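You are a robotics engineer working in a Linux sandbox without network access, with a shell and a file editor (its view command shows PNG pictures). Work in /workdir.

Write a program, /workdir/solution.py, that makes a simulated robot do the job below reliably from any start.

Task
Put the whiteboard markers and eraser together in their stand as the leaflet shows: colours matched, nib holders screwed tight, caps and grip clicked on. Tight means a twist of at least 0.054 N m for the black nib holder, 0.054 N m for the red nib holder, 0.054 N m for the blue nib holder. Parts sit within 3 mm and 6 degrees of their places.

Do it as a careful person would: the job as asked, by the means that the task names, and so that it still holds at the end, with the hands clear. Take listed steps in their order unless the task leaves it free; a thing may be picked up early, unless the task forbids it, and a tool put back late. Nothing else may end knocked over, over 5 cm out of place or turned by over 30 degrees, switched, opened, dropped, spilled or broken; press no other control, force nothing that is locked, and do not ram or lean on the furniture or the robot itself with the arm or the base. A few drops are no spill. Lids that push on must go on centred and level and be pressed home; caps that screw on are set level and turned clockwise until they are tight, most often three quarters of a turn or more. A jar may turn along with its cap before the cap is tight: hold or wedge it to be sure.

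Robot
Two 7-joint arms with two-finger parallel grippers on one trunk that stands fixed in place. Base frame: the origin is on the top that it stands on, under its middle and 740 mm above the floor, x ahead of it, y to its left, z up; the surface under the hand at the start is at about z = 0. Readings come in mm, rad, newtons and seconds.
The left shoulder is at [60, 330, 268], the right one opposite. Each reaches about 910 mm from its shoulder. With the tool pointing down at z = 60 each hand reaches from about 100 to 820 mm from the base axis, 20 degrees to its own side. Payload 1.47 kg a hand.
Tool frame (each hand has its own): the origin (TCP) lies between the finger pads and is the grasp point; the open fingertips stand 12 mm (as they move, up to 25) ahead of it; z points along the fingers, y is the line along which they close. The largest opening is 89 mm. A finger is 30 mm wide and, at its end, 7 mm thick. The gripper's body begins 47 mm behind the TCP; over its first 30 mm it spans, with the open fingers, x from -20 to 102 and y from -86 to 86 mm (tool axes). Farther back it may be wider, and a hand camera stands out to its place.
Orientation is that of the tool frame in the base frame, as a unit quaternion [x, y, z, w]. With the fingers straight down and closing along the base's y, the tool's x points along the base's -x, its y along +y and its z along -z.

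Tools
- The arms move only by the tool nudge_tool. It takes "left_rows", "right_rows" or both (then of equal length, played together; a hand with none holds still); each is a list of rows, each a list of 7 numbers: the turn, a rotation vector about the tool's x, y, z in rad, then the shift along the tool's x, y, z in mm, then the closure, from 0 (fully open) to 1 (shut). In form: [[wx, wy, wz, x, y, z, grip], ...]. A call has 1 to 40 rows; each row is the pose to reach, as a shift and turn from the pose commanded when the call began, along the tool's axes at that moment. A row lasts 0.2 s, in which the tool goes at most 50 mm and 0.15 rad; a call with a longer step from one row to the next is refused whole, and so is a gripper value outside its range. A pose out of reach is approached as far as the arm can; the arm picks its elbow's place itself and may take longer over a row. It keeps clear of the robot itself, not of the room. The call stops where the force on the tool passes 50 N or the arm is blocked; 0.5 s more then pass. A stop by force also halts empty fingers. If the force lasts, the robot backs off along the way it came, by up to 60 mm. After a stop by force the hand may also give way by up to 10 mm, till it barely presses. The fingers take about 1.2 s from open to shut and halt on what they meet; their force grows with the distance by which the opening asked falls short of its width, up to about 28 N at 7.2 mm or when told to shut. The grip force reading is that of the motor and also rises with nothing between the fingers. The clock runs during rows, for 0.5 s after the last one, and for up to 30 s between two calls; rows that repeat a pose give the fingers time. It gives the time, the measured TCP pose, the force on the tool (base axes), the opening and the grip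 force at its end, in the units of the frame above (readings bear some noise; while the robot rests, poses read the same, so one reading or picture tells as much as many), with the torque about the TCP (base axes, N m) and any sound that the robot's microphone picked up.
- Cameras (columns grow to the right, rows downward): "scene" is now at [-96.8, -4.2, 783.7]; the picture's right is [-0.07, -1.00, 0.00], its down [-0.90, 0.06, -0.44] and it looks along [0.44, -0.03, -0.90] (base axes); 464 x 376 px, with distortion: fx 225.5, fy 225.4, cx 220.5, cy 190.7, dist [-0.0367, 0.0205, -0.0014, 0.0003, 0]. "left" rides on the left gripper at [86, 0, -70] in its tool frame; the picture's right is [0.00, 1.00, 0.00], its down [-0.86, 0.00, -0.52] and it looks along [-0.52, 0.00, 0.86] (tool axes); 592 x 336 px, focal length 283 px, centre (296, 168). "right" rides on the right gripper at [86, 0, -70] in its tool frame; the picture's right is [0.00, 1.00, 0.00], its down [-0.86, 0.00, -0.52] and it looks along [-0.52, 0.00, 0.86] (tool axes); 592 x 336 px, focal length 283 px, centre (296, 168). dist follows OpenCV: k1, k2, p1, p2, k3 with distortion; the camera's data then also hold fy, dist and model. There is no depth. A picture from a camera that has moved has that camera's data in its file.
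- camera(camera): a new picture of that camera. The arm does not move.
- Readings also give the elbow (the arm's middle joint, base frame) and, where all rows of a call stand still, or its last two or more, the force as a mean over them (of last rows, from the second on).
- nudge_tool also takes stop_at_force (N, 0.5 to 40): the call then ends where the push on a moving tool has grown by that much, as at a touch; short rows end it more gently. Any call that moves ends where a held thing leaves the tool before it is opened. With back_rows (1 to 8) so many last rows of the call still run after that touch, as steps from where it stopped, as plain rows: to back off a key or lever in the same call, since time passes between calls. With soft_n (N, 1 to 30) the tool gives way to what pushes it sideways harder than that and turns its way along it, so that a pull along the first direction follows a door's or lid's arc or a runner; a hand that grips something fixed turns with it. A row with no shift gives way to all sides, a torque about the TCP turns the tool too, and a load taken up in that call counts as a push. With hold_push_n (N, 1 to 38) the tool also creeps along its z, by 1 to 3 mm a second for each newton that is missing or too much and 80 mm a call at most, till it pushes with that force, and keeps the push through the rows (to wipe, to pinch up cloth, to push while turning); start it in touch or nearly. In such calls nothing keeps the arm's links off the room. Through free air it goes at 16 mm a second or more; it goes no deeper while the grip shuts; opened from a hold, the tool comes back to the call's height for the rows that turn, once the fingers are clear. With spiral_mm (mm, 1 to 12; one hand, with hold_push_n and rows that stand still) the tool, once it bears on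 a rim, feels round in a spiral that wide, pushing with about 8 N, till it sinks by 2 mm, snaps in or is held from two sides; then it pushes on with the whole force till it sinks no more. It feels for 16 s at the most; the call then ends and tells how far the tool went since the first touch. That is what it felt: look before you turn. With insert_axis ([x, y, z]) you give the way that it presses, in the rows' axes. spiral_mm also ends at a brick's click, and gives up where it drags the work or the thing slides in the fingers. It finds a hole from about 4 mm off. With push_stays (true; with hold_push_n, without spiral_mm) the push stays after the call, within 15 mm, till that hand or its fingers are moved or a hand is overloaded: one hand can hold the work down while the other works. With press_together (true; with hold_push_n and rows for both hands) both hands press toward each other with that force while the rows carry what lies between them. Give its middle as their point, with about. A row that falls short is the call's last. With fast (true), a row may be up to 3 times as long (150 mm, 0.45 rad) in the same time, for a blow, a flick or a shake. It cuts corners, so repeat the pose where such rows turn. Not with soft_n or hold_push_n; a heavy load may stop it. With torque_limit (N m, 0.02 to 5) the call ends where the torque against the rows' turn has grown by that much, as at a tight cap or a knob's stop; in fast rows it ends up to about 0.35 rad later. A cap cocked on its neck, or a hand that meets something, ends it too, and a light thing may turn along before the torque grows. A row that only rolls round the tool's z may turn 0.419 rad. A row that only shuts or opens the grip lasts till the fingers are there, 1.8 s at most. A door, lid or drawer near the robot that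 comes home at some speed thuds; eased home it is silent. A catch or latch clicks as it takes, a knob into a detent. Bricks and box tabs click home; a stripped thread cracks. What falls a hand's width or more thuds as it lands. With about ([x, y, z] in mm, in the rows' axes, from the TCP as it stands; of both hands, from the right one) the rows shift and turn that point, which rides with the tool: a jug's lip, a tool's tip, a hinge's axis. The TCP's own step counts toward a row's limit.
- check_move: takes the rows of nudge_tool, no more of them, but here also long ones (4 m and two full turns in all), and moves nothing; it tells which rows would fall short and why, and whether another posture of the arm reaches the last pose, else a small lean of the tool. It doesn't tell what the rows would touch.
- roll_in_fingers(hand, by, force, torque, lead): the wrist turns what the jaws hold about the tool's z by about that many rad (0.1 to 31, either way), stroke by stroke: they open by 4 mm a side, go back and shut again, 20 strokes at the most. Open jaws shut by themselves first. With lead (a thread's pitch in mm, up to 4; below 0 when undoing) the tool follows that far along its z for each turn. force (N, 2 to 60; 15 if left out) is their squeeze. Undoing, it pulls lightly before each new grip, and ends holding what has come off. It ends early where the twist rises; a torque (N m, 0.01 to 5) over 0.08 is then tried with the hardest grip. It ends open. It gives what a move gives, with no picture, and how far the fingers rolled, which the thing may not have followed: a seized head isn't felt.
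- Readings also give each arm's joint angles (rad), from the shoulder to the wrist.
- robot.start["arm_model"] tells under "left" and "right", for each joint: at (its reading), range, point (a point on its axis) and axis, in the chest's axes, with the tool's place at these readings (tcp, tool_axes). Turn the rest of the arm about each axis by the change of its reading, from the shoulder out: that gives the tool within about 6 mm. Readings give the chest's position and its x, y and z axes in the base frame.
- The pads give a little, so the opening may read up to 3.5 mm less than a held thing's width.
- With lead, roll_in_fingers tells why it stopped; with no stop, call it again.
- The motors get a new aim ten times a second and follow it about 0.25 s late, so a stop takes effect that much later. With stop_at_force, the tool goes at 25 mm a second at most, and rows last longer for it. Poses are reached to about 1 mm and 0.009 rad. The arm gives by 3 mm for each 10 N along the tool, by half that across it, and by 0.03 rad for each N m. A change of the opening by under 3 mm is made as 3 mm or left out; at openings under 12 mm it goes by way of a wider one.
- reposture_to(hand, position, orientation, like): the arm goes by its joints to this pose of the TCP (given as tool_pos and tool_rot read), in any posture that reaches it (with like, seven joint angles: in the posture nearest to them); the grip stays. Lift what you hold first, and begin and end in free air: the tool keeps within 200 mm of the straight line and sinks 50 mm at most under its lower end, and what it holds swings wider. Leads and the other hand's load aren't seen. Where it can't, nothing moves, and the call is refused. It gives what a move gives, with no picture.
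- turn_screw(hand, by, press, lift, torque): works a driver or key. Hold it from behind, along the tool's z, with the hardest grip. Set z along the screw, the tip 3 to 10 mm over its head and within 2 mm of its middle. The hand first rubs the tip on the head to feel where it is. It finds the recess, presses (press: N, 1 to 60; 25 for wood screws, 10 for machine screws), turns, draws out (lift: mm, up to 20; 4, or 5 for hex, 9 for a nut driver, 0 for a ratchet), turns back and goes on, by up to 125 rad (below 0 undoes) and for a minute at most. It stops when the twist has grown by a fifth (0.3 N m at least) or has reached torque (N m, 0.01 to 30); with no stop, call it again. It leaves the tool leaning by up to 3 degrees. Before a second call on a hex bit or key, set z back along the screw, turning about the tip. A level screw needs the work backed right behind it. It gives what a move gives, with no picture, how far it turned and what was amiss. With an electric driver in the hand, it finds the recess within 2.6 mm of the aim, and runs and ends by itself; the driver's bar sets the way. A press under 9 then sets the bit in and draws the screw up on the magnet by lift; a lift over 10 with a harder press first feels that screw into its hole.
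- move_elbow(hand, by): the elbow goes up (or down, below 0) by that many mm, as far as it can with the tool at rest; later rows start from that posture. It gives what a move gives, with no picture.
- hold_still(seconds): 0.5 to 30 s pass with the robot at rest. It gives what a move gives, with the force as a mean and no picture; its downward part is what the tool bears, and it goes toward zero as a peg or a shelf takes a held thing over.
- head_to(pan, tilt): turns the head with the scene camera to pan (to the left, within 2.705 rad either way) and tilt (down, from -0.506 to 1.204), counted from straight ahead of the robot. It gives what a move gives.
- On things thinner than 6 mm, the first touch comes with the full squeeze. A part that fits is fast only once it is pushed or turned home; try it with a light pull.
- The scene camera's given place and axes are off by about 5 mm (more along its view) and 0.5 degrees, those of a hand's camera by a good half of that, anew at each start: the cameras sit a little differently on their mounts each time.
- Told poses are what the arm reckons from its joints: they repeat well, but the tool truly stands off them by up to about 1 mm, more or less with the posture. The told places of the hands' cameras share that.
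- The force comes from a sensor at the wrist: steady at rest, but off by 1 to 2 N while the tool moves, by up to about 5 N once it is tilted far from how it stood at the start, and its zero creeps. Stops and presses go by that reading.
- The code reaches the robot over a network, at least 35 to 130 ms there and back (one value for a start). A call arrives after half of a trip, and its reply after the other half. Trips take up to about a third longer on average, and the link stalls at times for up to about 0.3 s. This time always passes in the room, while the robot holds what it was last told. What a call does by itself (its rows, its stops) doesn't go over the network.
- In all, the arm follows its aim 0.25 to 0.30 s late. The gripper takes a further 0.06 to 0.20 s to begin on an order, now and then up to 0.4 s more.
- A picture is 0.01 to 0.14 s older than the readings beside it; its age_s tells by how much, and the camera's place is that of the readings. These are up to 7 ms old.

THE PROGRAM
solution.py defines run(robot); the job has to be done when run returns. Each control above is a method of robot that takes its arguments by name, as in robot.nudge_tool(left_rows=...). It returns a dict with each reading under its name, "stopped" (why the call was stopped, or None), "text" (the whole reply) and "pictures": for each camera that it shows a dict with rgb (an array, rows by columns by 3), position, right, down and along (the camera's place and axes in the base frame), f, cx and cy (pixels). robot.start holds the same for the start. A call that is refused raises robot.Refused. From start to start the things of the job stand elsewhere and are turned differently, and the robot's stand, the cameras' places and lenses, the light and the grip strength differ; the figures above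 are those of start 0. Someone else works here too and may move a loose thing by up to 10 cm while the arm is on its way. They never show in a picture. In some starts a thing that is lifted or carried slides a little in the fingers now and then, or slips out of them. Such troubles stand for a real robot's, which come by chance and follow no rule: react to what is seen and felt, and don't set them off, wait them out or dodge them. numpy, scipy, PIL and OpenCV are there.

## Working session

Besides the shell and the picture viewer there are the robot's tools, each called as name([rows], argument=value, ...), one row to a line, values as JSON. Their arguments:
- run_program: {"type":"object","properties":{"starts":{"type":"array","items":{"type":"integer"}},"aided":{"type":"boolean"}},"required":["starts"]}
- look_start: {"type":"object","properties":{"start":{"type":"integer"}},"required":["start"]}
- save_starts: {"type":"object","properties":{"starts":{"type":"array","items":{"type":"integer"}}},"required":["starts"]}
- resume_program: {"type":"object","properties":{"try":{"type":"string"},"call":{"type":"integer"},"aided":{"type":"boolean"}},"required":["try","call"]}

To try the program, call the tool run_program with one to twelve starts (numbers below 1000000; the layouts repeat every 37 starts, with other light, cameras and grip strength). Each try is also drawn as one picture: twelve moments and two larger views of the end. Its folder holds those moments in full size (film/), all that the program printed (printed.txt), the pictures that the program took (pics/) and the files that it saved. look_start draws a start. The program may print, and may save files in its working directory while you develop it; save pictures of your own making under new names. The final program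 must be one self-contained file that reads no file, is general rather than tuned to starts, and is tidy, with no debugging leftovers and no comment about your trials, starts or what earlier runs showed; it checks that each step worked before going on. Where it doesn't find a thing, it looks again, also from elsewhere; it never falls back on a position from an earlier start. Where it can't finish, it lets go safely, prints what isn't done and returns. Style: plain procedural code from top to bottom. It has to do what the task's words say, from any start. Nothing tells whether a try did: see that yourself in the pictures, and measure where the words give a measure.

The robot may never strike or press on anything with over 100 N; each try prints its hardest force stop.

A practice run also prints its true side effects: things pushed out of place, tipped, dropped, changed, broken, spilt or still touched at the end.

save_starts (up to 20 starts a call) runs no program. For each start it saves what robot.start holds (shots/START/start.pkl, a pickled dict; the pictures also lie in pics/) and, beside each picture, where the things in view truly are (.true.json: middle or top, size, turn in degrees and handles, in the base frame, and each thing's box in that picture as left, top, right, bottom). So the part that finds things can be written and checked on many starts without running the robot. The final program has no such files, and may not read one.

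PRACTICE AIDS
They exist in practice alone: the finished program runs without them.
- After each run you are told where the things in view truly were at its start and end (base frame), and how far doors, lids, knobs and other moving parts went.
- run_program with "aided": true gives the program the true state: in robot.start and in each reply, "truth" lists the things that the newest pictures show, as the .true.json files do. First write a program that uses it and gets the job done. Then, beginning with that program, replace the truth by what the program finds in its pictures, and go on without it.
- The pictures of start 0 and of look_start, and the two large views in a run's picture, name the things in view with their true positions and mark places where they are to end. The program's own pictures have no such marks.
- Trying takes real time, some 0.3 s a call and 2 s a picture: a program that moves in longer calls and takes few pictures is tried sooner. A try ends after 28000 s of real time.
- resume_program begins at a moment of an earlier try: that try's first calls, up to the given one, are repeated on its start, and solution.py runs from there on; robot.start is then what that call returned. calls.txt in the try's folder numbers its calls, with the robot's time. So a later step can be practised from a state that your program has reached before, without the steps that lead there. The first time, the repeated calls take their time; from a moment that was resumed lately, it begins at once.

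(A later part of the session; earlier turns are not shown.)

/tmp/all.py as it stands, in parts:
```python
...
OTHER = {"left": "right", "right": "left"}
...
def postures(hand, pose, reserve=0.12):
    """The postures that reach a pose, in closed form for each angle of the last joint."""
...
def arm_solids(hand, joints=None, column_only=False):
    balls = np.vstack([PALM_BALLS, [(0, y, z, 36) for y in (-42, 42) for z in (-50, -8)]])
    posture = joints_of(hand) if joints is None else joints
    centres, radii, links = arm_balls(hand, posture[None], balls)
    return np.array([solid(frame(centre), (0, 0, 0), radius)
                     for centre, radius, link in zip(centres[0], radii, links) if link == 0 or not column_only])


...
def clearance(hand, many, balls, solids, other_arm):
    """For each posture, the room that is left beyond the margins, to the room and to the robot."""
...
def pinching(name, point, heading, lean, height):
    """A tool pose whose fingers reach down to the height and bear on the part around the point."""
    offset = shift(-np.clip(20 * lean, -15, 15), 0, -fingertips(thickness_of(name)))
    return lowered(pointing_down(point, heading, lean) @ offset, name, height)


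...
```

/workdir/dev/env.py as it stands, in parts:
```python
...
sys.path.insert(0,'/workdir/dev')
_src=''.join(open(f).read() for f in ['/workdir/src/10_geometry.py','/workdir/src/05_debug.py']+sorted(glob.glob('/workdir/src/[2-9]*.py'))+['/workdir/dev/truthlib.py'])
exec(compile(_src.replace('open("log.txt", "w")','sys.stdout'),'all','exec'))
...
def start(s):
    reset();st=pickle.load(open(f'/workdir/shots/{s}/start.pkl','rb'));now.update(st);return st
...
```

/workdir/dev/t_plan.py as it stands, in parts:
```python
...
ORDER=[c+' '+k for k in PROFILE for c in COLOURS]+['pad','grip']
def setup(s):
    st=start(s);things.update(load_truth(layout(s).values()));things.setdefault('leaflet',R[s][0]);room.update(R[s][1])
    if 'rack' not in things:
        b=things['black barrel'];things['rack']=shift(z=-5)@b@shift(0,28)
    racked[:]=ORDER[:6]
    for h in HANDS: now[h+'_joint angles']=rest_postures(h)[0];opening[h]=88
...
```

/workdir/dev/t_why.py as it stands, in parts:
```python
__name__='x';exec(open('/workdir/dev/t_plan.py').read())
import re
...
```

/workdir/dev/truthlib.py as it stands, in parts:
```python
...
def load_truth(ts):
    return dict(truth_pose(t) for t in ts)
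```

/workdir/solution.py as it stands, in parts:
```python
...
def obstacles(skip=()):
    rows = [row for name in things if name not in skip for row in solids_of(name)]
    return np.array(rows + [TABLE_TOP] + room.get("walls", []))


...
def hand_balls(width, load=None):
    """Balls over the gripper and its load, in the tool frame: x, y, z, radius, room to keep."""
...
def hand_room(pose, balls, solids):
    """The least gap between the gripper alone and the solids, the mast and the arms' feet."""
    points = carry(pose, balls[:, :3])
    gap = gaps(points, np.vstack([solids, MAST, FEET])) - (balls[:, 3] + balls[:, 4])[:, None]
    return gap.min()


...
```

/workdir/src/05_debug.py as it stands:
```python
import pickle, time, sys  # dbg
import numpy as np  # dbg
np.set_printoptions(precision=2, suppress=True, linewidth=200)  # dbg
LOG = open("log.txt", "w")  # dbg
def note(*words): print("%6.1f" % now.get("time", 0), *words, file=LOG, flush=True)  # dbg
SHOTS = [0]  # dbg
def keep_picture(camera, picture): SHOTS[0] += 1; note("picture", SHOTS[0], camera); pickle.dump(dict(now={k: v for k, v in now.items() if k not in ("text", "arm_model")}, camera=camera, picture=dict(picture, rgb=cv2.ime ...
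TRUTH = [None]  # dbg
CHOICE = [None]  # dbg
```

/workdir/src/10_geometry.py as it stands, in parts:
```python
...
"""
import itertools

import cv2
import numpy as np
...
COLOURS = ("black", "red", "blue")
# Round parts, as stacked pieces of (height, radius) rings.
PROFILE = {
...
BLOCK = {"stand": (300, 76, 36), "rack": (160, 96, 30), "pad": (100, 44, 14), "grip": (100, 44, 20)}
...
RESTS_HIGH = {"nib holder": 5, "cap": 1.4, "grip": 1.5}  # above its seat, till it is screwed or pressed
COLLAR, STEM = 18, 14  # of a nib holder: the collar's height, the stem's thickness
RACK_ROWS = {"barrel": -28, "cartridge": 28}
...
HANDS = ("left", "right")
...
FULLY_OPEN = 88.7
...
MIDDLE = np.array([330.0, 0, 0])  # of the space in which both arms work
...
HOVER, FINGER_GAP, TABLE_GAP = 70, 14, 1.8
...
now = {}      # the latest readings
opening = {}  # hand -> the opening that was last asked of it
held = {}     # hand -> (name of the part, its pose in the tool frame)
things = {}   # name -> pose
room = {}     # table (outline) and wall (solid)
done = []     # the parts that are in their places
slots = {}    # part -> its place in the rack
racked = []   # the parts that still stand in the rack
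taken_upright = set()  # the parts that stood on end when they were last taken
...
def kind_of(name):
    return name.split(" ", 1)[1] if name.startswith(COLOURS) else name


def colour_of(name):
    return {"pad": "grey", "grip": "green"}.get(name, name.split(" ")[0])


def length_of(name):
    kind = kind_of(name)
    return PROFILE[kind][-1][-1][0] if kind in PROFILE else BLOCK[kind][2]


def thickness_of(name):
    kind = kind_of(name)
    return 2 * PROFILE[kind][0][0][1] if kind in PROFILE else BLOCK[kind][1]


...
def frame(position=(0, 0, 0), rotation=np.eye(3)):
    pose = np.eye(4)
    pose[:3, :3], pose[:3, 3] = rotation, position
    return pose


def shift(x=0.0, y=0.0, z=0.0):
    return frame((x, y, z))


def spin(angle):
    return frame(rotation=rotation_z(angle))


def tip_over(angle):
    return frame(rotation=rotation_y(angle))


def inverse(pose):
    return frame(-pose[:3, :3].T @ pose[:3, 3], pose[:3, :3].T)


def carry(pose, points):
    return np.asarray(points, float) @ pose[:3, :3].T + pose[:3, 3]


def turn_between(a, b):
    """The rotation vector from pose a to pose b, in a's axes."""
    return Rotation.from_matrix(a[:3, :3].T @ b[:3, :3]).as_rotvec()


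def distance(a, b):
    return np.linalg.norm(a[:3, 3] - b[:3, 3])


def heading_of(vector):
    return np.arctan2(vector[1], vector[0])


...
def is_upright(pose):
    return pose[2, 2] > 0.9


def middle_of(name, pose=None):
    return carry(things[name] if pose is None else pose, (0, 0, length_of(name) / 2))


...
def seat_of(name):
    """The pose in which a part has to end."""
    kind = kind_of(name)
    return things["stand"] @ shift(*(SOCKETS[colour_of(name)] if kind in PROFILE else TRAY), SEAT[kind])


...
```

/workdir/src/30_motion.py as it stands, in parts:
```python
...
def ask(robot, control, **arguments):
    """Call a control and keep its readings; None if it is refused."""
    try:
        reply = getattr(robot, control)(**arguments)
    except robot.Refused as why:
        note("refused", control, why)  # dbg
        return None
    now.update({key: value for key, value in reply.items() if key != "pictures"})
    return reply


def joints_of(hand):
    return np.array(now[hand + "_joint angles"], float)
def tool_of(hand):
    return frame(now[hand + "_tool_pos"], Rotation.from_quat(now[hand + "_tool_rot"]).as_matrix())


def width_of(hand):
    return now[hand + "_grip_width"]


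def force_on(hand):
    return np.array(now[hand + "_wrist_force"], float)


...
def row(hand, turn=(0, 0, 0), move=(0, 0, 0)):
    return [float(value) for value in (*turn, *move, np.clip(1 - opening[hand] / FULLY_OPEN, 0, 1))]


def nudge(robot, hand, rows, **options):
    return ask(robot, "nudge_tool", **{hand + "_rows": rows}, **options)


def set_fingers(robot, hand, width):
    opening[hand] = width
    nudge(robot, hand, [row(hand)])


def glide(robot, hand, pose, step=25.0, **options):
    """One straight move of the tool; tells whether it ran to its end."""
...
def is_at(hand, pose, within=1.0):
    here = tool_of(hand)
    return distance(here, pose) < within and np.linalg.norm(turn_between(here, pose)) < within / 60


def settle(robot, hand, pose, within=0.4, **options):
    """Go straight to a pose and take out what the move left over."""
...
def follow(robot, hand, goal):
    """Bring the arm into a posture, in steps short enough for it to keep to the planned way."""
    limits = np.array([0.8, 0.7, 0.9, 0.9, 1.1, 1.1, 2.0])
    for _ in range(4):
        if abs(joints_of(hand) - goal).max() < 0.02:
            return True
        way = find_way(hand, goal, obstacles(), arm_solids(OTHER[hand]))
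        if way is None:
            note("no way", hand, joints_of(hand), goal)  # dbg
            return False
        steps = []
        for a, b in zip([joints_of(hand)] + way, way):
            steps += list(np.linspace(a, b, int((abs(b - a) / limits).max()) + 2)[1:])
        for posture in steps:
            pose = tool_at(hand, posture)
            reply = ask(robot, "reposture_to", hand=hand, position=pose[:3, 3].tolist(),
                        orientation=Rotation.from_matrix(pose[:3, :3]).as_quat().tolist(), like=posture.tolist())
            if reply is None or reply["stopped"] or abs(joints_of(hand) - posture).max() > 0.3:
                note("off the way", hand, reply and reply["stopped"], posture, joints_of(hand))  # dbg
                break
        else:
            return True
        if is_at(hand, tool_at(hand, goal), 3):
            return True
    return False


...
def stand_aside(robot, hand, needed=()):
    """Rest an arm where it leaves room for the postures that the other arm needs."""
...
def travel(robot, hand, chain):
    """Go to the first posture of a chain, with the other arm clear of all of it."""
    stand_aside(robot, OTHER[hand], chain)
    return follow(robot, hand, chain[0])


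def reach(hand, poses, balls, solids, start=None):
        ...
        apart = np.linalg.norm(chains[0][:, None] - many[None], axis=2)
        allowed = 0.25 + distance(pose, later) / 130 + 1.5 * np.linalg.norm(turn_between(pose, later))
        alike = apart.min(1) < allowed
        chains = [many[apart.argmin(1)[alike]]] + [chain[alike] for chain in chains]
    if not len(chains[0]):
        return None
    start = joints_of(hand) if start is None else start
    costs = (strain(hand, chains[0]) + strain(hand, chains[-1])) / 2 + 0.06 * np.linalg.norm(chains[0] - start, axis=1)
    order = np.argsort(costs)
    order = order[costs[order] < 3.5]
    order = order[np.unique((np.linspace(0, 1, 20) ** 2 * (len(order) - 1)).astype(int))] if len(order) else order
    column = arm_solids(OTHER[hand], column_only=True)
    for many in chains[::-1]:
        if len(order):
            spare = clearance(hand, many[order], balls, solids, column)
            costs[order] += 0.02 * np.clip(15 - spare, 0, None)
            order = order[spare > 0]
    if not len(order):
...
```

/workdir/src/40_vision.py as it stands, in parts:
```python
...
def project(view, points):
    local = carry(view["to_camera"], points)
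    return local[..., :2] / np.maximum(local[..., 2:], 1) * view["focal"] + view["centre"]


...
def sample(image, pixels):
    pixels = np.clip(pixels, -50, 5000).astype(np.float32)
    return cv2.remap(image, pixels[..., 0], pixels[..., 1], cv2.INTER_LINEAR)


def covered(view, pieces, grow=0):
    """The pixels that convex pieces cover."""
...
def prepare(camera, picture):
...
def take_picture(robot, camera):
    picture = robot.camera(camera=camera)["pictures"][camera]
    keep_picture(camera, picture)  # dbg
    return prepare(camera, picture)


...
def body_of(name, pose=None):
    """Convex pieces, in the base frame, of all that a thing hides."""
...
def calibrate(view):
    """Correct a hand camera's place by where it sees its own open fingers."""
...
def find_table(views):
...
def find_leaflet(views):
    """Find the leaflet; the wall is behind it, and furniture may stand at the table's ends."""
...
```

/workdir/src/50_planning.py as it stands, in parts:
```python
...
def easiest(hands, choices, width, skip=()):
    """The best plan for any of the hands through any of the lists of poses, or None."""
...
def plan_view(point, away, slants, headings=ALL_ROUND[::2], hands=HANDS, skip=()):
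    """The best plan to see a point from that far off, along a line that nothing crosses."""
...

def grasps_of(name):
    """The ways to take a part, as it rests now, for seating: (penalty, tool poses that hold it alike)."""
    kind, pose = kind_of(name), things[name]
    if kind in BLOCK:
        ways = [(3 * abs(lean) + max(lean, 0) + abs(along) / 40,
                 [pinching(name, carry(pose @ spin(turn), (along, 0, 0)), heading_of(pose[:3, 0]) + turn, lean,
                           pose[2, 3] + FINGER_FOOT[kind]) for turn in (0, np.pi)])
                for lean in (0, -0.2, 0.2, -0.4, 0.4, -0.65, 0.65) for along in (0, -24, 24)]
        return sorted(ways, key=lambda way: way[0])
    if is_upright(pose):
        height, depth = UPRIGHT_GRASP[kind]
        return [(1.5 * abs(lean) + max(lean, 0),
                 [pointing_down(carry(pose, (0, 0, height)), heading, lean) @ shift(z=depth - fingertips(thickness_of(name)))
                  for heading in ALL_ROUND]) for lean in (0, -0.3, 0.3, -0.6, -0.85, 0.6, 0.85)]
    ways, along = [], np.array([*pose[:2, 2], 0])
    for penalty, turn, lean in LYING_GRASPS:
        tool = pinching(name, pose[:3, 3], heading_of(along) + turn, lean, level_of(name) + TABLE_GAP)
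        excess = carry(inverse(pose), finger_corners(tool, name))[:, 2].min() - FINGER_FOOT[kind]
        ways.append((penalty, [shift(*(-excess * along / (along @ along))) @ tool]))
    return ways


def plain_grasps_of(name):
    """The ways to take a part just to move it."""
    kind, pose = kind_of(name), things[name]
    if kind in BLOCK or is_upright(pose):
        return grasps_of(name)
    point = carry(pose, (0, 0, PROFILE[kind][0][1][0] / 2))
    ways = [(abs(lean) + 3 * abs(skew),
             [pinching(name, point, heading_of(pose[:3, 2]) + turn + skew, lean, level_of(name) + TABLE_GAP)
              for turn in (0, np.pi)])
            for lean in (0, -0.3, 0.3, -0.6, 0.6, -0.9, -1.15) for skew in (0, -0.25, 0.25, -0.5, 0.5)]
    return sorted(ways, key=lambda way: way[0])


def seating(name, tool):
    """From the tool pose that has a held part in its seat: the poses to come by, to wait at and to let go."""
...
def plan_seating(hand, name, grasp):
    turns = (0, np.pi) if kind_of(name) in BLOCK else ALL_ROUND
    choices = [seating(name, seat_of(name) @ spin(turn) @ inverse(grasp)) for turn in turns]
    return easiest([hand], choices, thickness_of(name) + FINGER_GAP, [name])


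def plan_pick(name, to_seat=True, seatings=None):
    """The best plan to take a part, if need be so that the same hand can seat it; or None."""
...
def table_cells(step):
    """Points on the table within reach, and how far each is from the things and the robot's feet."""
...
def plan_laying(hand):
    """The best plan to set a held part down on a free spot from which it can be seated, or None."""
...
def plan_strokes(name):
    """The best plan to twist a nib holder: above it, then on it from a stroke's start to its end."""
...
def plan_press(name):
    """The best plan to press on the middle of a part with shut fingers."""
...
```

```bash
cd /workdir; cat > dev/sub.py <<'EOF'
def sub(f,a,b,n=1):
    s=open('/workdir/src/'+f).read();assert a in s,(f,a);open('/workdir/src/'+f,'w').write(s.replace(a,b,n))
EOF
cat > src/60_skills.py <<'EOF'
# ---------------------------------------------------------------------------------------- looking

def arrive(robot, plan):
    """Go to the first pose of a plan; a posture that can't be reached is shunned from then on."""
    _, hand, chain, poses = plan
    if travel(robot, hand, chain) and settle(robot, hand, poses[0], 1.5):
        return True
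    note("not arrived", hand, chain[0], joints_of(hand))  # dbg
    shunned.append((hand, chain[0]))
    return False


def look(robot, hand, focus=None):
    view = take_picture(robot, hand)
    take_stock(view, focus)
    return view


def look_from(robot, plan, focus=None):
    """Carry out a plan for a view; gives the picture, or None."""
    if plan is None or plan[1] in held:
        return None
    set_fingers(robot, plan[1], FULLY_OPEN)
    return look(robot, plan[1], focus) if arrive(robot, plan) else None


def find(robot, names):
    """Look over the table, outward from where the things were last seen, till they are all found."""
    cells, spare = table_cells(25)
    unseen, views = spare > 0, []
    for _ in range(16):
        missing = [name for name in names if name not in things]
        if not missing:
            return True
        likely = np.exp(-np.linalg.norm((cells - last_seen.get(missing[0], MIDDLE))[:, :2], axis=1) / 220) * unseen
        candidates = np.argsort(-likely)[:300:3]
        if not likely.any():
            break
        nearness = np.exp(-np.linalg.norm(cells[candidates, None] - cells, axis=2) ** 2 / 150 ** 2)
        spot = cells[candidates[np.argmax(nearness @ likely * unseen[candidates])]]
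        unseen &= np.linalg.norm(cells - spot, axis=1) > 45
        note("find", missing, "spot", spot, "unseen", unseen.sum())  # dbg
        view = look_from(robot, plan_view(spot, 400, (0.3, 0.65)))
        if view:
            views.append(view)
            find_holders(views)
            unseen &= ~well_seen(view, cells)
    return all(name in things for name in names)


def find_open_end(robot, name):
    """Look into a lying cap from either end, till it is clear which end is open."""
    for slant, side in ((0.95, 0), (0.95, 0.4), (0.7, 0.7)):
        if name in oriented or name not in things:
            return
        axis = heading_of(things[name][:3, 2])
        headings = [axis + turn + offset for turn in (0, np.pi) for offset in {-side, side}]
        look_from(robot, plan_view(middle_of(name), 190, (slant,), headings, skip=[name]), name)


# --------------------------------------------------------------------------------------- handling

def span_of(name, tool):
    """The opening that lets the fingers of a tool pose pass a part."""
    return 2 * abs(carry(inverse(tool), np.vstack(body_of(name)))[:, 1]).max() + FINGER_GAP


def grips(hand, thickness):
    return -3.5 < width_of(hand) - thickness < 2


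def height_over(hand, pose):
    return tool_of(hand)[2, 3] - pose[2, 3]


def bear_down(robot, hand, aim, unloaded, force):
    """Bring the downward push to a force, in small steps that keep the tool over its aim."""
    for _ in range(14):
        here, load = tool_of(hand), force_on(hand) - unloaded
        if abs(load[2] - force) < 2 and np.linalg.norm(load[:2]) < 2 + force / 6:
            return True
        move = np.clip((aim - here)[:3, 3] * (force > 0) + 0.3 * load, -2.5, 2.5)
        move[2] = np.clip(0.55 * (load[2] - force), -3.5, 6)
        turn = turn_between(here, aim)
        turn -= (turn @ here[2, :3]) * here[2, :3]
        if not nudge(robot, hand, [row(hand, turn * (force > 0), here[:3, :3].T @ move)]):
            return False
        note("   bear", force, force_on(hand) - unloaded, (tool_of(hand) - aim)[:3, 3], sounds[-1:])  # dbg
    return False


def pick_up(robot, name, plan):
    """Take a part as planned, after a last look at it."""
    _, hand, _, (above, tool) = plan
    believed, width = things[name], span_of(name, tool)
    set_fingers(robot, hand, width)
    if not arrive(robot, plan):
        return False
    look(robot, hand, name)
    if name not in things:
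        return False
    change = things[name] @ inverse(believed)
    above, tool = change @ above, change @ tool
    if (distance(things[name], believed) > 15 or np.linalg.norm(turn_between(things[name], believed)) > 0.3
            or hand_room(tool, hand_balls(width), obstacles([name])) < -3):
        note("moved", name, believed[:3, 3], things[name][:3, 3])  # dbg
        return False
    if settle(robot, hand, above, 1) and not glide(robot, hand, tool, 5, stop_at_force=5):
        note("touched", name, (tool_of(hand) - tool)[:3, 3], force_on(hand))  # dbg
        glide(robot, hand, shift(z=1.5) @ tool_of(hand))
    elif is_at(hand, tool, 4):
        settle(robot, hand, tool, 0.6)
    if is_at(hand, tool, 4):
        set_fingers(robot, hand, 0)
        note("gripped", name, hand, width_of(hand), (tool_of(hand) - tool)[:3, 3], force_on(hand))  # dbg
        if thickness_of(name) - 3.5 < width_of(hand) < width - FINGER_GAP + 3:
            (taken_upright.add if is_upright(things[name]) else taken_upright.discard)(name)
            held[hand] = name, inverse(tool) @ things[name]
        else:
            set_fingers(robot, hand, width)
    lose_track(name, keep_in_rack=hand not in held)
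    glide(robot, hand, above @ inverse(tool) @ tool_of(hand) if hand in held else above, 12)
    return hand in held


def release(robot, hand, pose, way_out):
    """Open the fingers from a part that now rests at the pose, and draw them away."""
    name, _ = held.pop(hand)
    things[name] = pose
    set_fingers(robot, hand, width_of(hand) + FINGER_GAP)
    glide(robot, hand, way_out, 12)


def lay_down(robot, hand):
    """Set the part in a hand down on a free spot of the table."""
    for _ in range(3):
        plan = hand in held and plan_laying(hand)
        if plan and arrive(robot, plan) and hand in held:
            (name, grasp), (above, tool), unloaded = held[hand], plan[3], force_on(hand)
            glide(robot, hand, shift(z=20) @ tool, 8, stop_at_force=4)
            glide(robot, hand, tool, 2.5, stop_at_force=3)
            if hand in held and height_over(hand, tool) < 15:
                bear_down(robot, hand, tool_of(hand), unloaded, 0)
                release(robot, hand, shift(z=-0.5) @ tool @ grasp, above)
                note("laid", name, things[name][:3, 3])  # dbg
                return
            glide(robot, hand, above)
            shunned.append((hand, plan[2][0]))


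def line_up(robot, hand):
    """Look at the stand and the held part, and bring the part over its seat; gives the poses of seating."""
    for _ in range(3):
        if hand not in held:
            return None
        view = look(robot, hand, "stand")
        measure_hold(view)
        if "stand" not in things:
            return None
        name, grasp = held[hand]
        turn = heading_of((inverse(seat_of(name)) @ tool_of(hand) @ grasp)[:2, 0])
        if kind_of(name) in BLOCK:
            turn = np.round(turn / np.pi) * np.pi
        poses = seating(name, seat_of(name) @ spin(turn) @ inverse(grasp))
        if not is_at(hand, poses[1], 25) or hand_room(poses[2], hand_balls(width_of(hand)), obstacles([name])) < -5:
            return None
        if is_at(hand, poses[1], 4):
            return poses
        settle(robot, hand, poses[1], 1)
    return None


def put_in(robot, hand):
    """Bring the held part into its seat and let it go there."""
    name, grasp = held[hand]
    kind, plan = kind_of(name), plan_seating(hand, name, grasp)
    if not plan or not arrive(robot, plan) or not settle(robot, hand, plan[3][1], 1, stop_at_force=5):
        return False
    for attempt in range(3):
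        poses = line_up(robot, hand)
        if not poses:
            return False
        high, above, let_go = poses
        if settle(robot, hand, shift(z=-13) @ above, 0.3, stop_at_force=4):
            unloaded = force_on(hand)
            note("gate", name, (tool_of(hand) - shift(z=-13) @ above)[:3, 3], unloaded)  # dbg
            glide(robot, hand, shift(z=-1) @ let_go, 2.5, stop_at_force=3.5)
            note("down", name, (tool_of(hand) - let_go)[:3, 3], force_on(hand) - unloaded, width_of(hand))  # dbg
            if hand in held and SEATED_WITHIN[kind] < height_over(hand, let_go) < height_over_entrance(above, let_go) + 2:
                nudge(robot, hand, [row(hand)] * 2, hold_push_n=8, spiral_mm=3 + attempt,
                      insert_axis=(-tool_of(hand)[2, :3]).tolist())
                note("spiral", name, (tool_of(hand) - let_go)[:3, 3], force_on(hand) - unloaded, now["text"][-260:].replace("\n", " "))  # dbg
            seated = height_over(hand, let_go) < SEATED_WITHIN[kind]
            bear_down(robot, hand, tool_of(hand), unloaded, 0)
            if hand not in held:
                break
            if seated:
                release(robot, hand, shift(z=RESTS_HIGH.get(kind, 0)) @ seat_of(name), high)
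                return True
            if kind == "cap" and height_over(hand, let_go) > 20 and attempt:
                held[hand] = name, held[hand][1] @ shift(z=length_of(name)) @ tip_over(np.pi) @ spin(np.pi)
                break
        settle(robot, hand, shift(z=above[2, 3] - tool_of(hand)[2, 3]) @ tool_of(hand), 1)
    glide(robot, hand, high)
    return False


def height_over_entrance(above, let_go):
    return above[2, 3] - 18 - let_go[2, 3]


def over_seat(robot, name, plan, width):
    """Go above a part that waits in its seat and look again; gives the plan's poses, brought up to date."""
    if plan is None:
        return None
    planned = seat_of(name)
    set_fingers(robot, plan[1], max(width, 40))
    if not arrive(robot, plan):
        return None
    look(robot, plan[1], "stand")
    if "stand" not in things or name not in things or distance(seat_of(name), planned) > 12:
        return None
    set_fingers(robot, plan[1], width)
    poses = [seat_of(name) @ inverse(planned) @ pose for pose in plan[3]]
    return poses if settle(robot, plan[1], poses[0], 0.6) else None


def twist(robot, hand, angle, **options):
    count = int(np.ceil(abs(angle) / 0.4))
    nudge(robot, hand, [row(hand, (0, 0, angle * k / count)) for k in range(1, count + 1)], **options)


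def screw_tight(robot, name):
    """Run a nib holder down, then twist it home; a push on it keeps the barrel from turning along."""
    plan = plan_strokes(name)
    poses = over_seat(robot, name, plan, STEM + FINGER_GAP)
    if not poses:
        return False
    hand, stroke = plan[1], np.linalg.norm(turn_between(poses[1], poses[-2]))
    turned, hard_strokes, tight = 0.0, 0, False
    while not tight and turned < 45 and hard_strokes < 4:
        aim = shift(z=max(RESTS_HIGH["nib holder"] + 2.5 - turned * PITCH / (2 * np.pi), 2)) @ poses[1]
        if not settle(robot, hand, aim, 0.5, **({} if turned else {"stop_at_force": 5})):
            break
        unloaded = force_on(hand)
        set_fingers(robot, hand, 0)
        note("stroke", name, hand, "%.1f" % turned, width_of(hand), force_on(hand) - unloaded, joints_of(hand), TWIST(name))  # dbg
        if not STEM - 3.5 < width_of(hand) < thickness_of(name) + 2:
            break
        if turned < RUN_DOWN or not grips(hand, STEM):
            twist(robot, hand, stroke, hold_push_n=6 if turned < RUN_DOWN else 14)
            note("   turned", (tool_of(hand) - poses[1])[:3, 3], force_on(hand) - unloaded, now[hand + "_moment"])  # dbg
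        else:
            hard_strokes += 1
            tight = twist_home(robot, hand, aim, unloaded, stroke, min(30 + 5 * hard_strokes, 44))
        turned += stroke
        bear_down(robot, hand, aim, unloaded, 0)
        set_fingers(robot, hand, STEM + FINGER_GAP)
        if not tight:
            twist(robot, hand, turn_between(tool_of(hand), aim)[2])
    set_fingers(robot, hand, STEM + FINGER_GAP)
    glide(robot, hand, shift(z=50) @ tool_of(hand), 12)
    return tight


def twist_home(robot, hand, aim, unloaded, stroke, force):
    """One stroke under a hard push; tells whether the twist rose well past what counts as tight."""
    bear_down(robot, hand, aim, unloaded, force)
    slack, high_readings = now[hand + "_moment"][2], 0
    for _ in range(int(stroke / 0.3)):
        nudge(robot, hand, [row(hand, (0, 0, 0.1 * k)) for k in (1, 2, 3)])
        high_readings += now[hand + "_moment"][2] - slack > 1.3 * TIGHT
        note("   hard", (tool_of(hand) - aim)[:3, 3], force_on(hand) - unloaded, now[hand + "_moment"], slack)  # dbg
        if high_readings == 2:
            return True
        bear_down(robot, hand, aim, unloaded, force)
    return False


def press_home(robot, name):
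    """Press on a cap or the grip with shut fingers till it snaps on."""
    plan = plan_press(name)
    poses = over_seat(robot, name, plan, 0)
    if not poses:
        return False
    hand, (above, tool) = plan[1], poses
    unloaded = force_on(hand)
    if glide(robot, hand, shift(z=10) @ tool, 5, stop_at_force=4):
        glide(robot, hand, shift(z=-1) @ tool, 1.5, stop_at_force=3)
    aim = tool_of(hand)
    note("press", name, (aim - tool)[:3, 3], force_on(hand) - unloaded)  # dbg
    if height_over(hand, tool) < 4.5:
        for force in range(10, 47, 6):
            snapped = "snap" in sounds
            bear_down(robot, hand, aim, unloaded, force)
            if snapped:
                break
    bear_down(robot, hand, aim, unloaded, 0)
    glide(robot, hand, above, 12)
    return "snap" in sounds


EOF
cat > src/70_job.py <<'EOF'
# ---------------------------------------------------------------------------------------- the job

def get_bearings(robot):
    """Calibrate the hand cameras, find the table and the leaflet, then the stand and the parts."""
    now.update({key: value for key, value in robot.start.items() if key != "pictures"})
    opening.update({hand: FULLY_OPEN for hand in HANDS})
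    racked.extend(name for name in PARTS if kind_of(name) in RACK_ROWS)
    for hand in HANDS:
        calibrate(prepare(hand, robot.start["pictures"][hand]))
    views = [prepare("scene", robot.start["pictures"]["scene"])]
    for pan in (0.0, -0.9, 0.9, None):
        find_table(views)
        find_leaflet(views)
        if "leaflet" in things or pan is None:
            break
        ask(robot, "head_to", pan=pan, tilt=1.0)
        views.append(take_picture(robot, "scene"))
    find(robot, ["stand", "rack"] + PARTS)


def bring_to_seat(robot, name):
    """Fetch a part and put it in its seat; one that lies awkwardly is first moved to a free spot."""
    moves = 0
    for _ in range(8):
        if not find(robot, ["stand", name]):
            return False
        if kind_of(name) == "cap":
            find_open_end(robot, name)
            if name not in things:
                continue
        plan = plan_pick(name)
        note("plan", name, plan and plan[1], CHOICE[0])  # dbg
        awkward = not plan or (plan[0] > 3.2 and not moves and name not in racked)
        if awkward or (kind_of(name) == "cap" and name not in oriented and not moves):
            plan, awkward = plan_pick(name, to_seat=False), True
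        if not plan:
            lose_track(name)
        elif pick_up(robot, name, plan):
            sounds.clear()
            if not awkward and put_in(robot, plan[1]):
                return True
            lay_down(robot, plan[1])
            moves += 1
            if held:
                return False
    return False


def fit_part(robot, name):
    """Seat a part and make it fast; tells whether that worked."""
    fasten = {"nib holder": screw_tight, "cap": press_home, "grip": press_home}.get(kind_of(name))
    for _ in range(4):
        if name not in seated:
            if not bring_to_seat(robot, name):
                return False
            seated.append(name)
        if find(robot, ["stand"]) and is_in_place(robot, name) and (not fasten or fasten(robot, name)):
            return True
    return False


def is_in_place(robot, name):
    look(robot, min(HANDS, key=lambda hand: distance(tool_of(hand), seat_of(name))))
    return True


def run(robot):
    ROBOT[0] = robot  # dbg
    get_bearings(robot)
    for name in PARTS:
        note("=====", name)  # dbg
        if not held and RESTS_ON[name] in done + ["stand"] and fit_part(robot, name):
            done.append(name)
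    for hand in HANDS:
        stand_aside(robot, hand)
    left_over = [name for name in PARTS if name not in done]
    print("Not done: " + ", ".join(left_over) if left_over else "The markers and the eraser are together in their stand.")
EOF
cat > src/45_recognition.py <<'EOF'
# ------------------------------------------------------------------------------------ recognition

def lose_track(name, keep_in_rack=False):
    if name in things:
        last_seen[name] = things.pop(name)[:3, 3]
    if name in racked and not keep_in_rack:
        racked.remove(name)


def well_seen(view, cells):
    seen = view["seen"] * (1 - covered(view, [piece for name in things if name in ("stand", "rack", "leaflet") for piece in body_of(name)]))
    around = [sample(seen, project(view, cells + (x, y, 0))[None])[0] > 0.9 for x, y in ((0, 0), (25, 0), (-25, 0), (0, 25), (0, -25))]
    return np.all(around, 0) & (np.linalg.norm(cells - view["pose"][:3, 3], axis=1) < 600)


def take_stock(view, focus=None):
    for name, pose in load_truth(TRUTH[0]).items():
        if name in seated or name == "leaflet" or any(name == h[0] for h in held.values()):
            continue
        if name not in ("stand", "rack") and name not in things and not well_seen(view, pose[None, :3, 3])[0] and name not in racked:
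            continue
        if kind_of(name) in BLOCK and name in things and name != "stand" and pose[:3, 0] @ things[name][:3, 0] < 0:
            pose = pose @ spin(np.pi)
        if name in racked and name in things:
            pose = frame(pose[:3, 3], things[name][:3, :3])
        things[name] = pose
        if name == "black barrel" and name in racked and "rack" not in things:
            things["rack"] = shift(z=-5) @ load_truth(TRUTH[0])[name] @ shift(0, 28)
        if focus == name:
            oriented.add(name)


def find_holders(views):
    pass


def measure_hold(view):
    pass


EOF
python3 - <<'EOF'
exec(open('/workdir/dev/sub.py').read())
sub('50_planning.py','for along in (0, -24, 24)]','for along in (0, -18, 18, -34, 34)]')
sub('50_planning.py','for skew in (0, -0.25, 0.25, -0.5, 0.5)]','for skew in (0, -0.25, 0.25, -0.5, 0.5, -0.8, 0.8, -1.1, 1.1)]')
sub('50_planning.py','easiest([hand], choices, thickness_of(name) + FINGER_GAP, [name])\n            if not pick','easiest([hand], choices, span_of(name, tools[0]), [name])\n            if not pick')
s=open('/workdir/src/60_skills.py').read();i=s.index('def span_of');j=s.index('def grips');blk=s[i:j];open('/workdir/src/60_skills.py','w').write(s.replace(blk,''))
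sub('50_planning.py','def grasps_of(name):',blk+'def grasps_of(name):')
sub('10_geometry.py','''# Round parts, as''','''PARTS = [colour + " " + kind for kind in ("barrel", "cartridge", "nib holder", "cap") for colour in COLOURS] + ["pad", "grip"]
RESTS_ON = dict(zip(PARTS, ["stand"] * 3 + PARTS[:9] + ["stand", "pad"]))
# Round parts, as''')
sub('10_geometry.py','''COLLAR, STEM =''','''SEATED_WITHIN = {"barrel": 6, "cartridge": 10, "nib holder": 2.8, "cap": 4, "pad": 2.4, "grip": 1.8}
PITCH, RUN_DOWN, TIGHT = 1.6, 19, 0.054  # a nib holder's thread, the turn that runs it down, the twist in N m
COLLAR, STEM =''')
sub('10_geometry.py','''done = []     # the parts that are in their places''','''last_seen = {}  # name -> where a thing that is missing was last
seated = []   # the parts that have been put in their seats
done = []     # the parts that are fast in their seats
oriented = set()  # the caps whose open end is known
sounds = []   # what was heard since the last part was taken
shunned = []  # (hand, posture) that could not be reached''')
sub('30_motion.py','''    return reply


def joints_of''','''    sounds.extend(word for line in reply["text"].splitlines() if "heard" in line for word in re.findall("[a-z]+", line))
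    if reply["stopped"] or "heard" in reply["text"]: note("  *", control, reply["stopped"], [line for line in reply["text"].splitlines() if "heard" in line]) if "as much as was asked" not in (reply["stopped"] or "") else 0  # dbg
    TRUTH[0] = reply.get("truth", TRUTH[0])  # dbg
    for hand in [hand for hand in held if width_of(hand) < 6]:
        note("LOST", held[hand][0], tool_of(hand)[:3, 3])  # dbg
        name, _ = held.pop(hand)
        last_seen[name] = tool_of(hand)[:3, 3]
        oriented.discard(name)
    return reply


def joints_of''')
sub('30_motion.py','''    opening[hand] = width
    nudge(robot, hand, [row(hand)])''','''    if opening[hand] != width:
        opening[hand] = width
        nudge(robot, hand, [row(hand)])''')
sub('30_motion.py','''            if reply is None or reply["stopped"] or''','''            if reply is None:
                return False
            if reply["stopped"] or''')
sub('30_motion.py','''    order = np.argsort(costs)
''','''    for posture in [posture for arm, posture in shunned if arm == hand]:
        costs += 1.5 * (abs(chains[0] - posture).max(1) < 0.35)
    order = np.argsort(costs)
''')
sub('10_geometry.py','import itertools\n','import itertools\nimport re\n')
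sub('40_vision.py','''    picture = robot.camera(camera=camera)["pictures"][camera]
''','''    reply = robot.camera(camera=camera)
    picture = reply["pictures"][camera]
    TRUTH[0] = reply.get("truth")  # dbg
''')
sub('05_debug.py','done=list(done),','done=list(done), seated=list(seated), oriented=set(oriented),')
open('/workdir/src/05_debug.py','a').write('''ROBOT = [None]  # dbg
def TWIST(name): return [(t["name"][-6:], t["yaw"], t["foot_top_z"], t["tilt"]) for t in TRUTH[0] or [] if t["name"] in (name, colour_of(name) + " marker barrel")]  # dbg
''')
EOF
cat > dev/build.sh <<'EOF'
#!/bin/bash
# build.sh        -> solution.py with logging ;  build.sh final -> stripped
cd /workdir/src
if [ "$1" = final ]; then cat 10_* [2-9]*.py | grep -v '# dbg$' > ../solution.py
else cat 10_* 05_* [2-9]*.py ../dev/truthlib.py > ../solution.py; fi
cd ..; python3 -m py_compile solution.py && rm -rf __pycache__; wc -l solution.py
EOF
chmod +x dev/build.sh; dev/build.sh; python3 dev/t_plan.py "[16,35]"; python3 -m pyflakes solution.py 2>&1 | head
```

```text
1545 solution.py
16  12s
35 **red nib holder(NOPICK) *red cap(move r 0.3 0.5 -> 1.6 2s) 20s
python3.13: No module named pyflakes
```

```bash
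cd /workdir; cat > /tmp/t.py <<'EOF'
__name__='x';exec(open('/workdir/dev/t_plan.py').read())
setup(35);name='red nib holder'
for n in ORDER[:7]: things[n]=seat_of(n)
print(middle_of(name),things[name][:3,2])
O=obstacles([name]);pose=things[name];point=carry(pose,(0,0,9))
for skew in np.arange(-1.6,1.7,.4):
  o=[]
  for turn in (0,np.pi):
    for lean in (-1.15,-.9,-.6,-.3,0,.3,.6):
        t=pinching(name,point,heading_of(pose[:3,2])+turn+skew,lean,1.8);b=hand_balls(span_of(name,t));sp=[]
        for h in HANDS:
            q=postures(h,t);sp.append(clearance(h,q[::3],b,O,arm_solids(OTHER[h],column_only=True)).max() if len(q) else -99)
        o.append('%3.0f/%3.0f'%(hand_room(t,b,O),max(sp)))
  print('%4.1f %2.0f'%(skew,span_of(name,t)),' '.join(o))
EOF
python3 /tmp/t.py
```

```text
[  51.  -242.     9.1] [ 0.96  0.07 -0.26]
-1.6 82 -30/-95 -15/-98   9/-99  13/-99  13/-45  13/-15  12/ 12   1/-49  10/-10  12/-28  13/-64  13/-67  13/-99  -3/-99
-1.2 78 -30/-95 -11/-98  11/-90  12/-90  11/-45  12/-15  11/  3   1/-47   9/ -7  11/-28  12/-64  11/-67  12/-90  -1/-90
-0.8 64 -19/-77  -4/-73   7/-76   6/-61   3/-36   6/-15   7/-15   1/ -3   6/ -8   7/-23   6/-43   3/-37   6/-61   7/-76
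-0.4 43  -8/-68   0/-66   4/-62   4/-51   1/-36   4/-20   4/-18   1/-10   4/-12   4/-15   4/-20   1/-36   4/-51   4/-62
-0.0 35   1/-34   4/-41   4/-48   4/-54   3/-50   4/-41   4/-28  -6/-11   4/-18   4/-28   4/-41   3/-50   4/-54   4/-48
 0.4 43   1/-16   4/-19   4/-25   4/-40   1/-52   3/-58   4/-53 -17/-38  -2/-45   4/-53   3/-58   1/-52   4/-40   4/-25
 0.8 64   1/ -9   6/-16   7/-23   4/-26  -0/-35   2/-56 -19/-70 -40/-73 -19/-68   4/-70   2/-56  -0/-35   4/-24   7/-18
 1.2 78  -9/-14   9/  2  11/-24  12/-46   9/-42  11/-81  -8/-99 -30/-81 -17/-76   9/-99  11/-81   9/-37  12/-14   5/ -2
 1.6 82   1/-53  10/-18  12/-28  13/-66  13/-70  13/-99  -4/-99 -30/-93 -15/-98   9/-99  13/-99  13/-45  13/-15  12/ 12
```

run_program(starts=[2], aided=true)

```text
start 2: the program ran to its end; ended at 190 s after 67 calls; force stops 0; side effects: none; picture: runs/017_start2/film.png
truly, at the start (base frame, mm): marker stand middle [262.0, 80.0, 18.0], turned -87.0 degrees; black marker barrel middle [245.0, 366.0, 48.0], turned -106.0 degrees; black ink cartridge middle [283.0, 297.0, 49.0], turned -106.0 degrees; red marker barrel middle [229.0, 313.0, 48.0], turned -106.0 degrees; red ink cartridge middle [314.0, 402.0, 49.0], turned -106.0 degrees; blue marker barrel middle [261.0, 418.0, 48.0], turned -106.0 degrees; blue ink cartridge middle [299.0, 350.0, 49.0], turned -106.0 degrees; felt pad middle [411.0, 86.0, 9.0], turned -159.0 degrees; black nib holder middle [204.0, -290.0, 9.0], turned -76.0 degrees; black marker cap middle [195.0, -205.0, 11.0], turned -133.0 degrees; red nib holder middle [261.0, -195.0, 9.0], turned 86.0 degrees; red marker cap middle [273.0, -307.0, 11.0], turned -6.0 degrees; blue nib holder middle [343.0, -353.0,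 9.0], turned -92.0 degrees; eraser grip middle [413.0, -55.0, 10.0], turned 1.0 degrees; leaflet middle [604.0, -14.0, 133.0], turned -86.0 degrees; refill rack middle [272.0, 358.0, 15.0], turned -106.0 degrees
truly, at the end (base frame, mm): marker stand middle [262.0, 80.0, 18.0], turned -87.0 degrees; black marker barrel middle [245.0, 366.0, 48.0], turned -106.0 degrees; black ink cartridge middle [283.0, 297.0, 49.0], turned -106.0 degrees; red marker barrel middle [229.0, 313.0, 48.0], turned -106.0 degrees; red ink cartridge middle [314.0, 402.0, 49.0], turned -106.0 degrees; blue marker barrel middle [261.0, 418.0, 48.0], turned -106.0 degrees; blue ink cartridge middle [299.0, 350.0, 49.0], turned -106.0 degrees; felt pad middle [379.0, 50.0, 9.0], turned -132.0 degrees; black nib holder middle [204.0, -290.0, 9.0], turned -76.0 degrees; black marker cap middle [195.0, -205.0, 11.0], turned -133.0 degrees; red nib holder middle [261.0, -195.0, 9.0], turned 86.0 degrees; red marker cap middle [273.0, -307.0, 11.0], turned -6.0 degrees; blue nib holder middle [343.0, -353.0, 9.0], turned -92.0 degrees; eraser grip middle [413.0, -55.0, 10.0], turned 1.0 degrees; leaflet middle [604.0, -14.0, 133.0], turned -86.0 degrees; refill rack middle [272.0, 358.0, 15.0], turned -106.0 degrees
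Not done: black barrel, red barrel, blue barrel, black cartridge, red cartridge, blue cartridge, black nib holder, red nib holder, blue nib holder, black cap, red cap, blue cap, pad, grip
```

```bash
cd /workdir; cut -c1-220 runs/017_start2/log.txt | head -70
```

```text
   0.0 calibrate left 0.94 [0.13 0.36 1.04]
   0.0 calibrate right 0.96 [ 3.77 -1.62  3.8 ]
   0.0 leaflet 0.76
   0.0 find ['stand', 'rack', 'black barrel', 'red barrel', 'blue barrel', 'black cartridge', 'red cartridge', 'blue cartridge', 'black nib holder', 'red nib holder', 'blue nib holder', 'black cap', 'red cap', 'blue cap'
   0.0 no way right [ 1.08 -0.38 -0.4   2.09 -0.15  1.41 -2.41] [ 0.94 -0.21 -0.06  2.12  0.36  1.12 -1.36]
   0.0 not arrived right [ 0.94 -0.21 -0.06  2.12  0.36  1.12 -1.36] [ 1.08 -0.38 -0.4   2.09 -0.15  1.41 -2.41]
   0.0 find ['stand', 'rack', 'black barrel', 'red barrel', 'blue barrel', 'black cartridge', 'red cartridge', 'blue cartridge', 'black nib holder', 'red nib holder', 'blue nib holder', 'black cap', 'red cap', 'blue cap'
   4.0 refused reposture_to it found no way there; nothing moved
   4.0 not arrived left [ 0.67 -0.13  0.3   2.05  0.41  1.09 -1.29] [ 0.82 -0.35  0.18  2.25  0.3   1.81 -1.86]
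   4.0 find ['stand', 'rack', 'black barrel', 'red barrel', 'blue barrel', 'black cartridge', 'red cartridge', 'blue cartridge', 'black nib holder', 'red nib holder', 'blue nib holder', 'black cap', 'red cap', 'blue cap'
   5.8 picture 1 left
   5.8 find ['black nib holder', 'red nib holder', 'blue nib holder', 'black cap', 'red cap'] spot [250. 150.  10.] unseen 1471
   5.8 find ['black nib holder', 'red nib holder', 'blue nib holder', 'black cap', 'red cap'] spot [ 200. -225.   10.] unseen 1462
   5.8 no way left [ 0.81 -0.39 -0.08  2.28  0.35  1.19 -1.47] [ 1.04  0.32  0.31  1.51  0.26  1.23 -1.36]
   5.8 not arrived left [ 1.04  0.32  0.31  1.51  0.26  1.23 -1.36] [ 0.81 -0.39 -0.08  2.28  0.35  1.19 -1.47]
   5.8 find ['black nib holder', 'red nib holder', 'blue nib holder', 'black cap', 'red cap'] spot [ 175. -175.   10.] unseen 1455
   5.8 no way left [ 0.81 -0.39 -0.08  2.28  0.35  1.19 -1.47] [ 1.09  0.09  0.26  1.83  0.27  0.97 -0.87]
   5.8 not arrived left [ 1.09  0.09  0.26  1.83  0.27  0.97 -0.87] [ 0.81 -0.39 -0.08  2.28  0.35  1.19 -1.47]
   5.8 find ['black nib holder', 'red nib holder', 'blue nib holder', 'black cap', 'red cap'] spot [250. 250.  10.] unseen 1446
   5.8 no way left [ 0.81 -0.39 -0.08  2.28  0.35  1.19 -1.47] [ 0.17 -0.41  0.05  2.36  0.02  1.18  0.21]
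   5.8 not arrived left [ 0.17 -0.41  0.05  2.36  0.02  1.18  0.21] [ 0.81 -0.39 -0.08  2.28  0.35  1.19 -1.47]
   5.8 find ['black nib holder', 'red nib holder', 'blue nib holder', 'black cap', 'red cap'] spot [250.  75.  10.] unseen 1437
   5.8 find ['black nib holder', 'red nib holder', 'blue nib holder', 'black cap', 'red cap'] spot [ 250. -250.   10.] unseen 1430
   5.8 no way right [ 1.08 -0.38 -0.4   2.09 -0.15  1.41 -2.41] [ 0.55 -0.46  0.1   2.39  0.05  1.2  -0.42]
   5.8 not arrived right [ 0.55 -0.46  0.1   2.39  0.05  1.2  -0.42] [ 1.08 -0.38 -0.4   2.09 -0.15  1.41 -2.41]
   5.8 find ['black nib holder', 'red nib holder', 'blue nib holder', 'black cap', 'red cap'] spot [ 300. -325.   10.] unseen 1421
   5.8 no way right [ 1.08 -0.38 -0.4   2.09 -0.15  1.41 -2.41] [ 0.15 -0.45  0.23  2.38  0.11  1.2  -0.73]
   5.8 not arrived right [ 0.15 -0.45  0.23  2.38  0.11  1.2  -0.73] [ 1.08 -0.38 -0.4   2.09 -0.15  1.41 -2.41]
   5.8 find ['black nib holder', 'red nib holder', 'blue nib holder', 'black cap', 'red cap'] spot [450. 300.  10.] unseen 1412
  17.3 picture 2 left
  17.3 find ['black nib holder', 'red nib holder', 'blue nib holder', 'black cap', 'red cap'] spot [ 125. -125.   10.] unseen 1272
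  17.3 no way left [ 0.56 -0.14 -0.12  2.11 -0.01  1.17 -1.12] [ 0.6  -0.15  0.78  2.05  0.41  0.96 -0.91]
  17.3 not arrived left [ 0.6  -0.15  0.78  2.05  0.41  0.96 -0.91] [ 0.56 -0.14 -0.12  2.11 -0.01  1.17 -1.12]
  17.3 find ['black nib holder', 'red nib holder', 'blue nib holder', 'black cap', 'red cap'] spot [ 375. -350.   10.] unseen 1263
  17.3 no way right [ 1.08 -0.38 -0.4   2.09 -0.15  1.41 -2.41] [ 0.55 -0.46 -0.12  2.39 -0.05  1.2  -1.12]
  17.3 not arrived right [ 0.55 -0.46 -0.12  2.39 -0.05  1.2  -1.12] [ 1.08 -0.38 -0.4   2.09 -0.15  1.41 -2.41]
  17.3 find ['black nib holder', 'red nib holder', 'blue nib holder', 'black cap', 'red cap'] spot [200. 250.  10.] unseen 1257
  17.3 no way left [ 0.56 -0.14 -0.12  2.11 -0.01  1.17 -1.12] [ 0.58 -0.62 -0.26  2.49 -0.16  1.25  0.42]
  17.3 not arrived left [ 0.58 -0.62 -0.26  2.49 -0.16  1.25  0.42] [ 0.56 -0.14 -0.12  2.11 -0.01  1.17 -1.12]
  17.3 find ['black nib holder', 'red nib holder', 'blue nib holder', 'black cap', 'red cap'] spot [ 150. -250.   10.] unseen 1250
  17.3 no way left [ 0.56 -0.14 -0.12  2.11 -0.01  1.17 -1.12] [ 0.83  0.15  0.88  1.84 -0.11  1.22 -1.92]
  17.3 not arrived left [ 0.83  0.15  0.88  1.84 -0.11  1.22 -1.92] [ 0.56 -0.14 -0.12  2.11 -0.01  1.17 -1.12]
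  17.3 find ['black nib holder', 'red nib holder', 'blue nib holder', 'black cap', 'red cap'] spot [550.  50.  10.] unseen 1241
  17.3 ===== black barrel
  17.3 plan black barrel right (0.45, np.float64(0.55), np.float64(0.22))
  27.0 no way right [ 1.08 -0.38 -0.4   2.09 -0.15  1.41 -2.41] [ 1.26  0.71  0.07  1.33 -0.06  0.8   0.03]
  27.0 not arrived right [ 1.26  0.71  0.07  1.33 -0.06  0.8   0.03] [ 1.08 -0.38 -0.4   2.09 -0.15  1.41 -2.41]
  27.0 plan black barrel right (0.45, np.float64(0.58), np.float64(0.22))
  31.0 no way right [ 1.08 -0.38 -0.4   2.09 -0.15  1.41 -2.41] [ 1.23  0.73  0.15  1.3  -0.25  0.84  0.42]
  31.0 not arrived right [ 1.23  0.73  0.15  1.3  -0.25  0.84  0.42] [ 1.08 -0.38 -0.4   2.09 -0.15  1.41 -2.41]
  31.0 plan black barrel right (0.45, np.float64(0.59), np.float64(0.22))
  35.0 no way right [ 1.08 -0.38 -0.4   2.09 -0.15  1.41 -2.41] [ 1.52  0.73 -0.3   1.32  0.27  0.82 -0.14]
  35.0 not arrived right [ 1.52  0.73 -0.3   1.32  0.27  0.82 -0.14] [ 1.08 -0.38 -0.4   2.09 -0.15  1.41 -2.41]
  35.0 plan black barrel right (0.45, np.float64(0.6), np.float64(0.22))
  35.0 no way right [ 1.08 -0.38 -0.4   2.09 -0.15  1.41 -2.41] [ 1.2   0.75  0.1   1.25  0.12  0.89 -0.63]
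  35.0 not arrived right [ 1.2   0.75  0.1   1.25  0.12  0.89 -0.63] [ 1.08 -0.38 -0.4   2.09 -0.15  1.41 -2.41]
  35.0 plan black barrel right (0.45, np.float64(0.62), np.float64(0.22))
  35.0 no way right [ 1.08 -0.38 -0.4   2.09 -0.15  1.41 -2.41] [ 0.96  0.78  0.52  1.31 -0.47  0.86  0.24]
  35.0 not arrived right [ 0.96  0.78  0.52  1.31 -0.47  0.86  0.24] [ 1.08 -0.38 -0.4   2.09 -0.15  1.41 -2.41]
  35.0 plan black barrel right (0.45, np.float64(0.64), np.float64(0.22))
  46.1 no way right [ 1.08 -0.38 -0.4   2.09 -0.15  1.41 -2.41] [ 1.    0.77  0.43  1.3  -0.28  0.84 -0.14]
  46.1 not arrived right [ 1.    0.77  0.43  1.3  -0.28  0.84 -0.14] [ 1.08 -0.38 -0.4   2.09 -0.15  1.41 -2.41]
  46.1 plan black barrel right (0.45, np.float64(0.64), np.float64(0.22))
  50.3 no way right [ 1.08 -0.38 -0.4   2.09 -0.15  1.41 -2.41] [ 1.47  0.78 -0.32  1.23  0.48  0.95 -0.8 ]
  50.3 not arrived right [ 1.47  0.78 -0.32  1.23  0.48  0.95 -0.8 ] [ 1.08 -0.38 -0.4   2.09 -0.15  1.41 -2.41]
  50.3 plan black barrel right (0.45, np.float64(0.66), np.float64(0.22))
  55.2 no way right [ 1.08 -0.38 -0.4   2.09 -0.15  1.41 -2.41] [ 1.16  0.78  0.31  1.23 -0.47  0.95  0.8 ]
  55.2 not arrived right [ 1.16  0.78  0.31  1.23 -0.47  0.95  0.8 ] [ 1.08 -0.38 -0.4   2.09 -0.15  1.41 -2.41]
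  55.2 ===== red barrel
  55.2 plan red barrel right (0.0, np.float64(0.57), np.float64(0.19))
```

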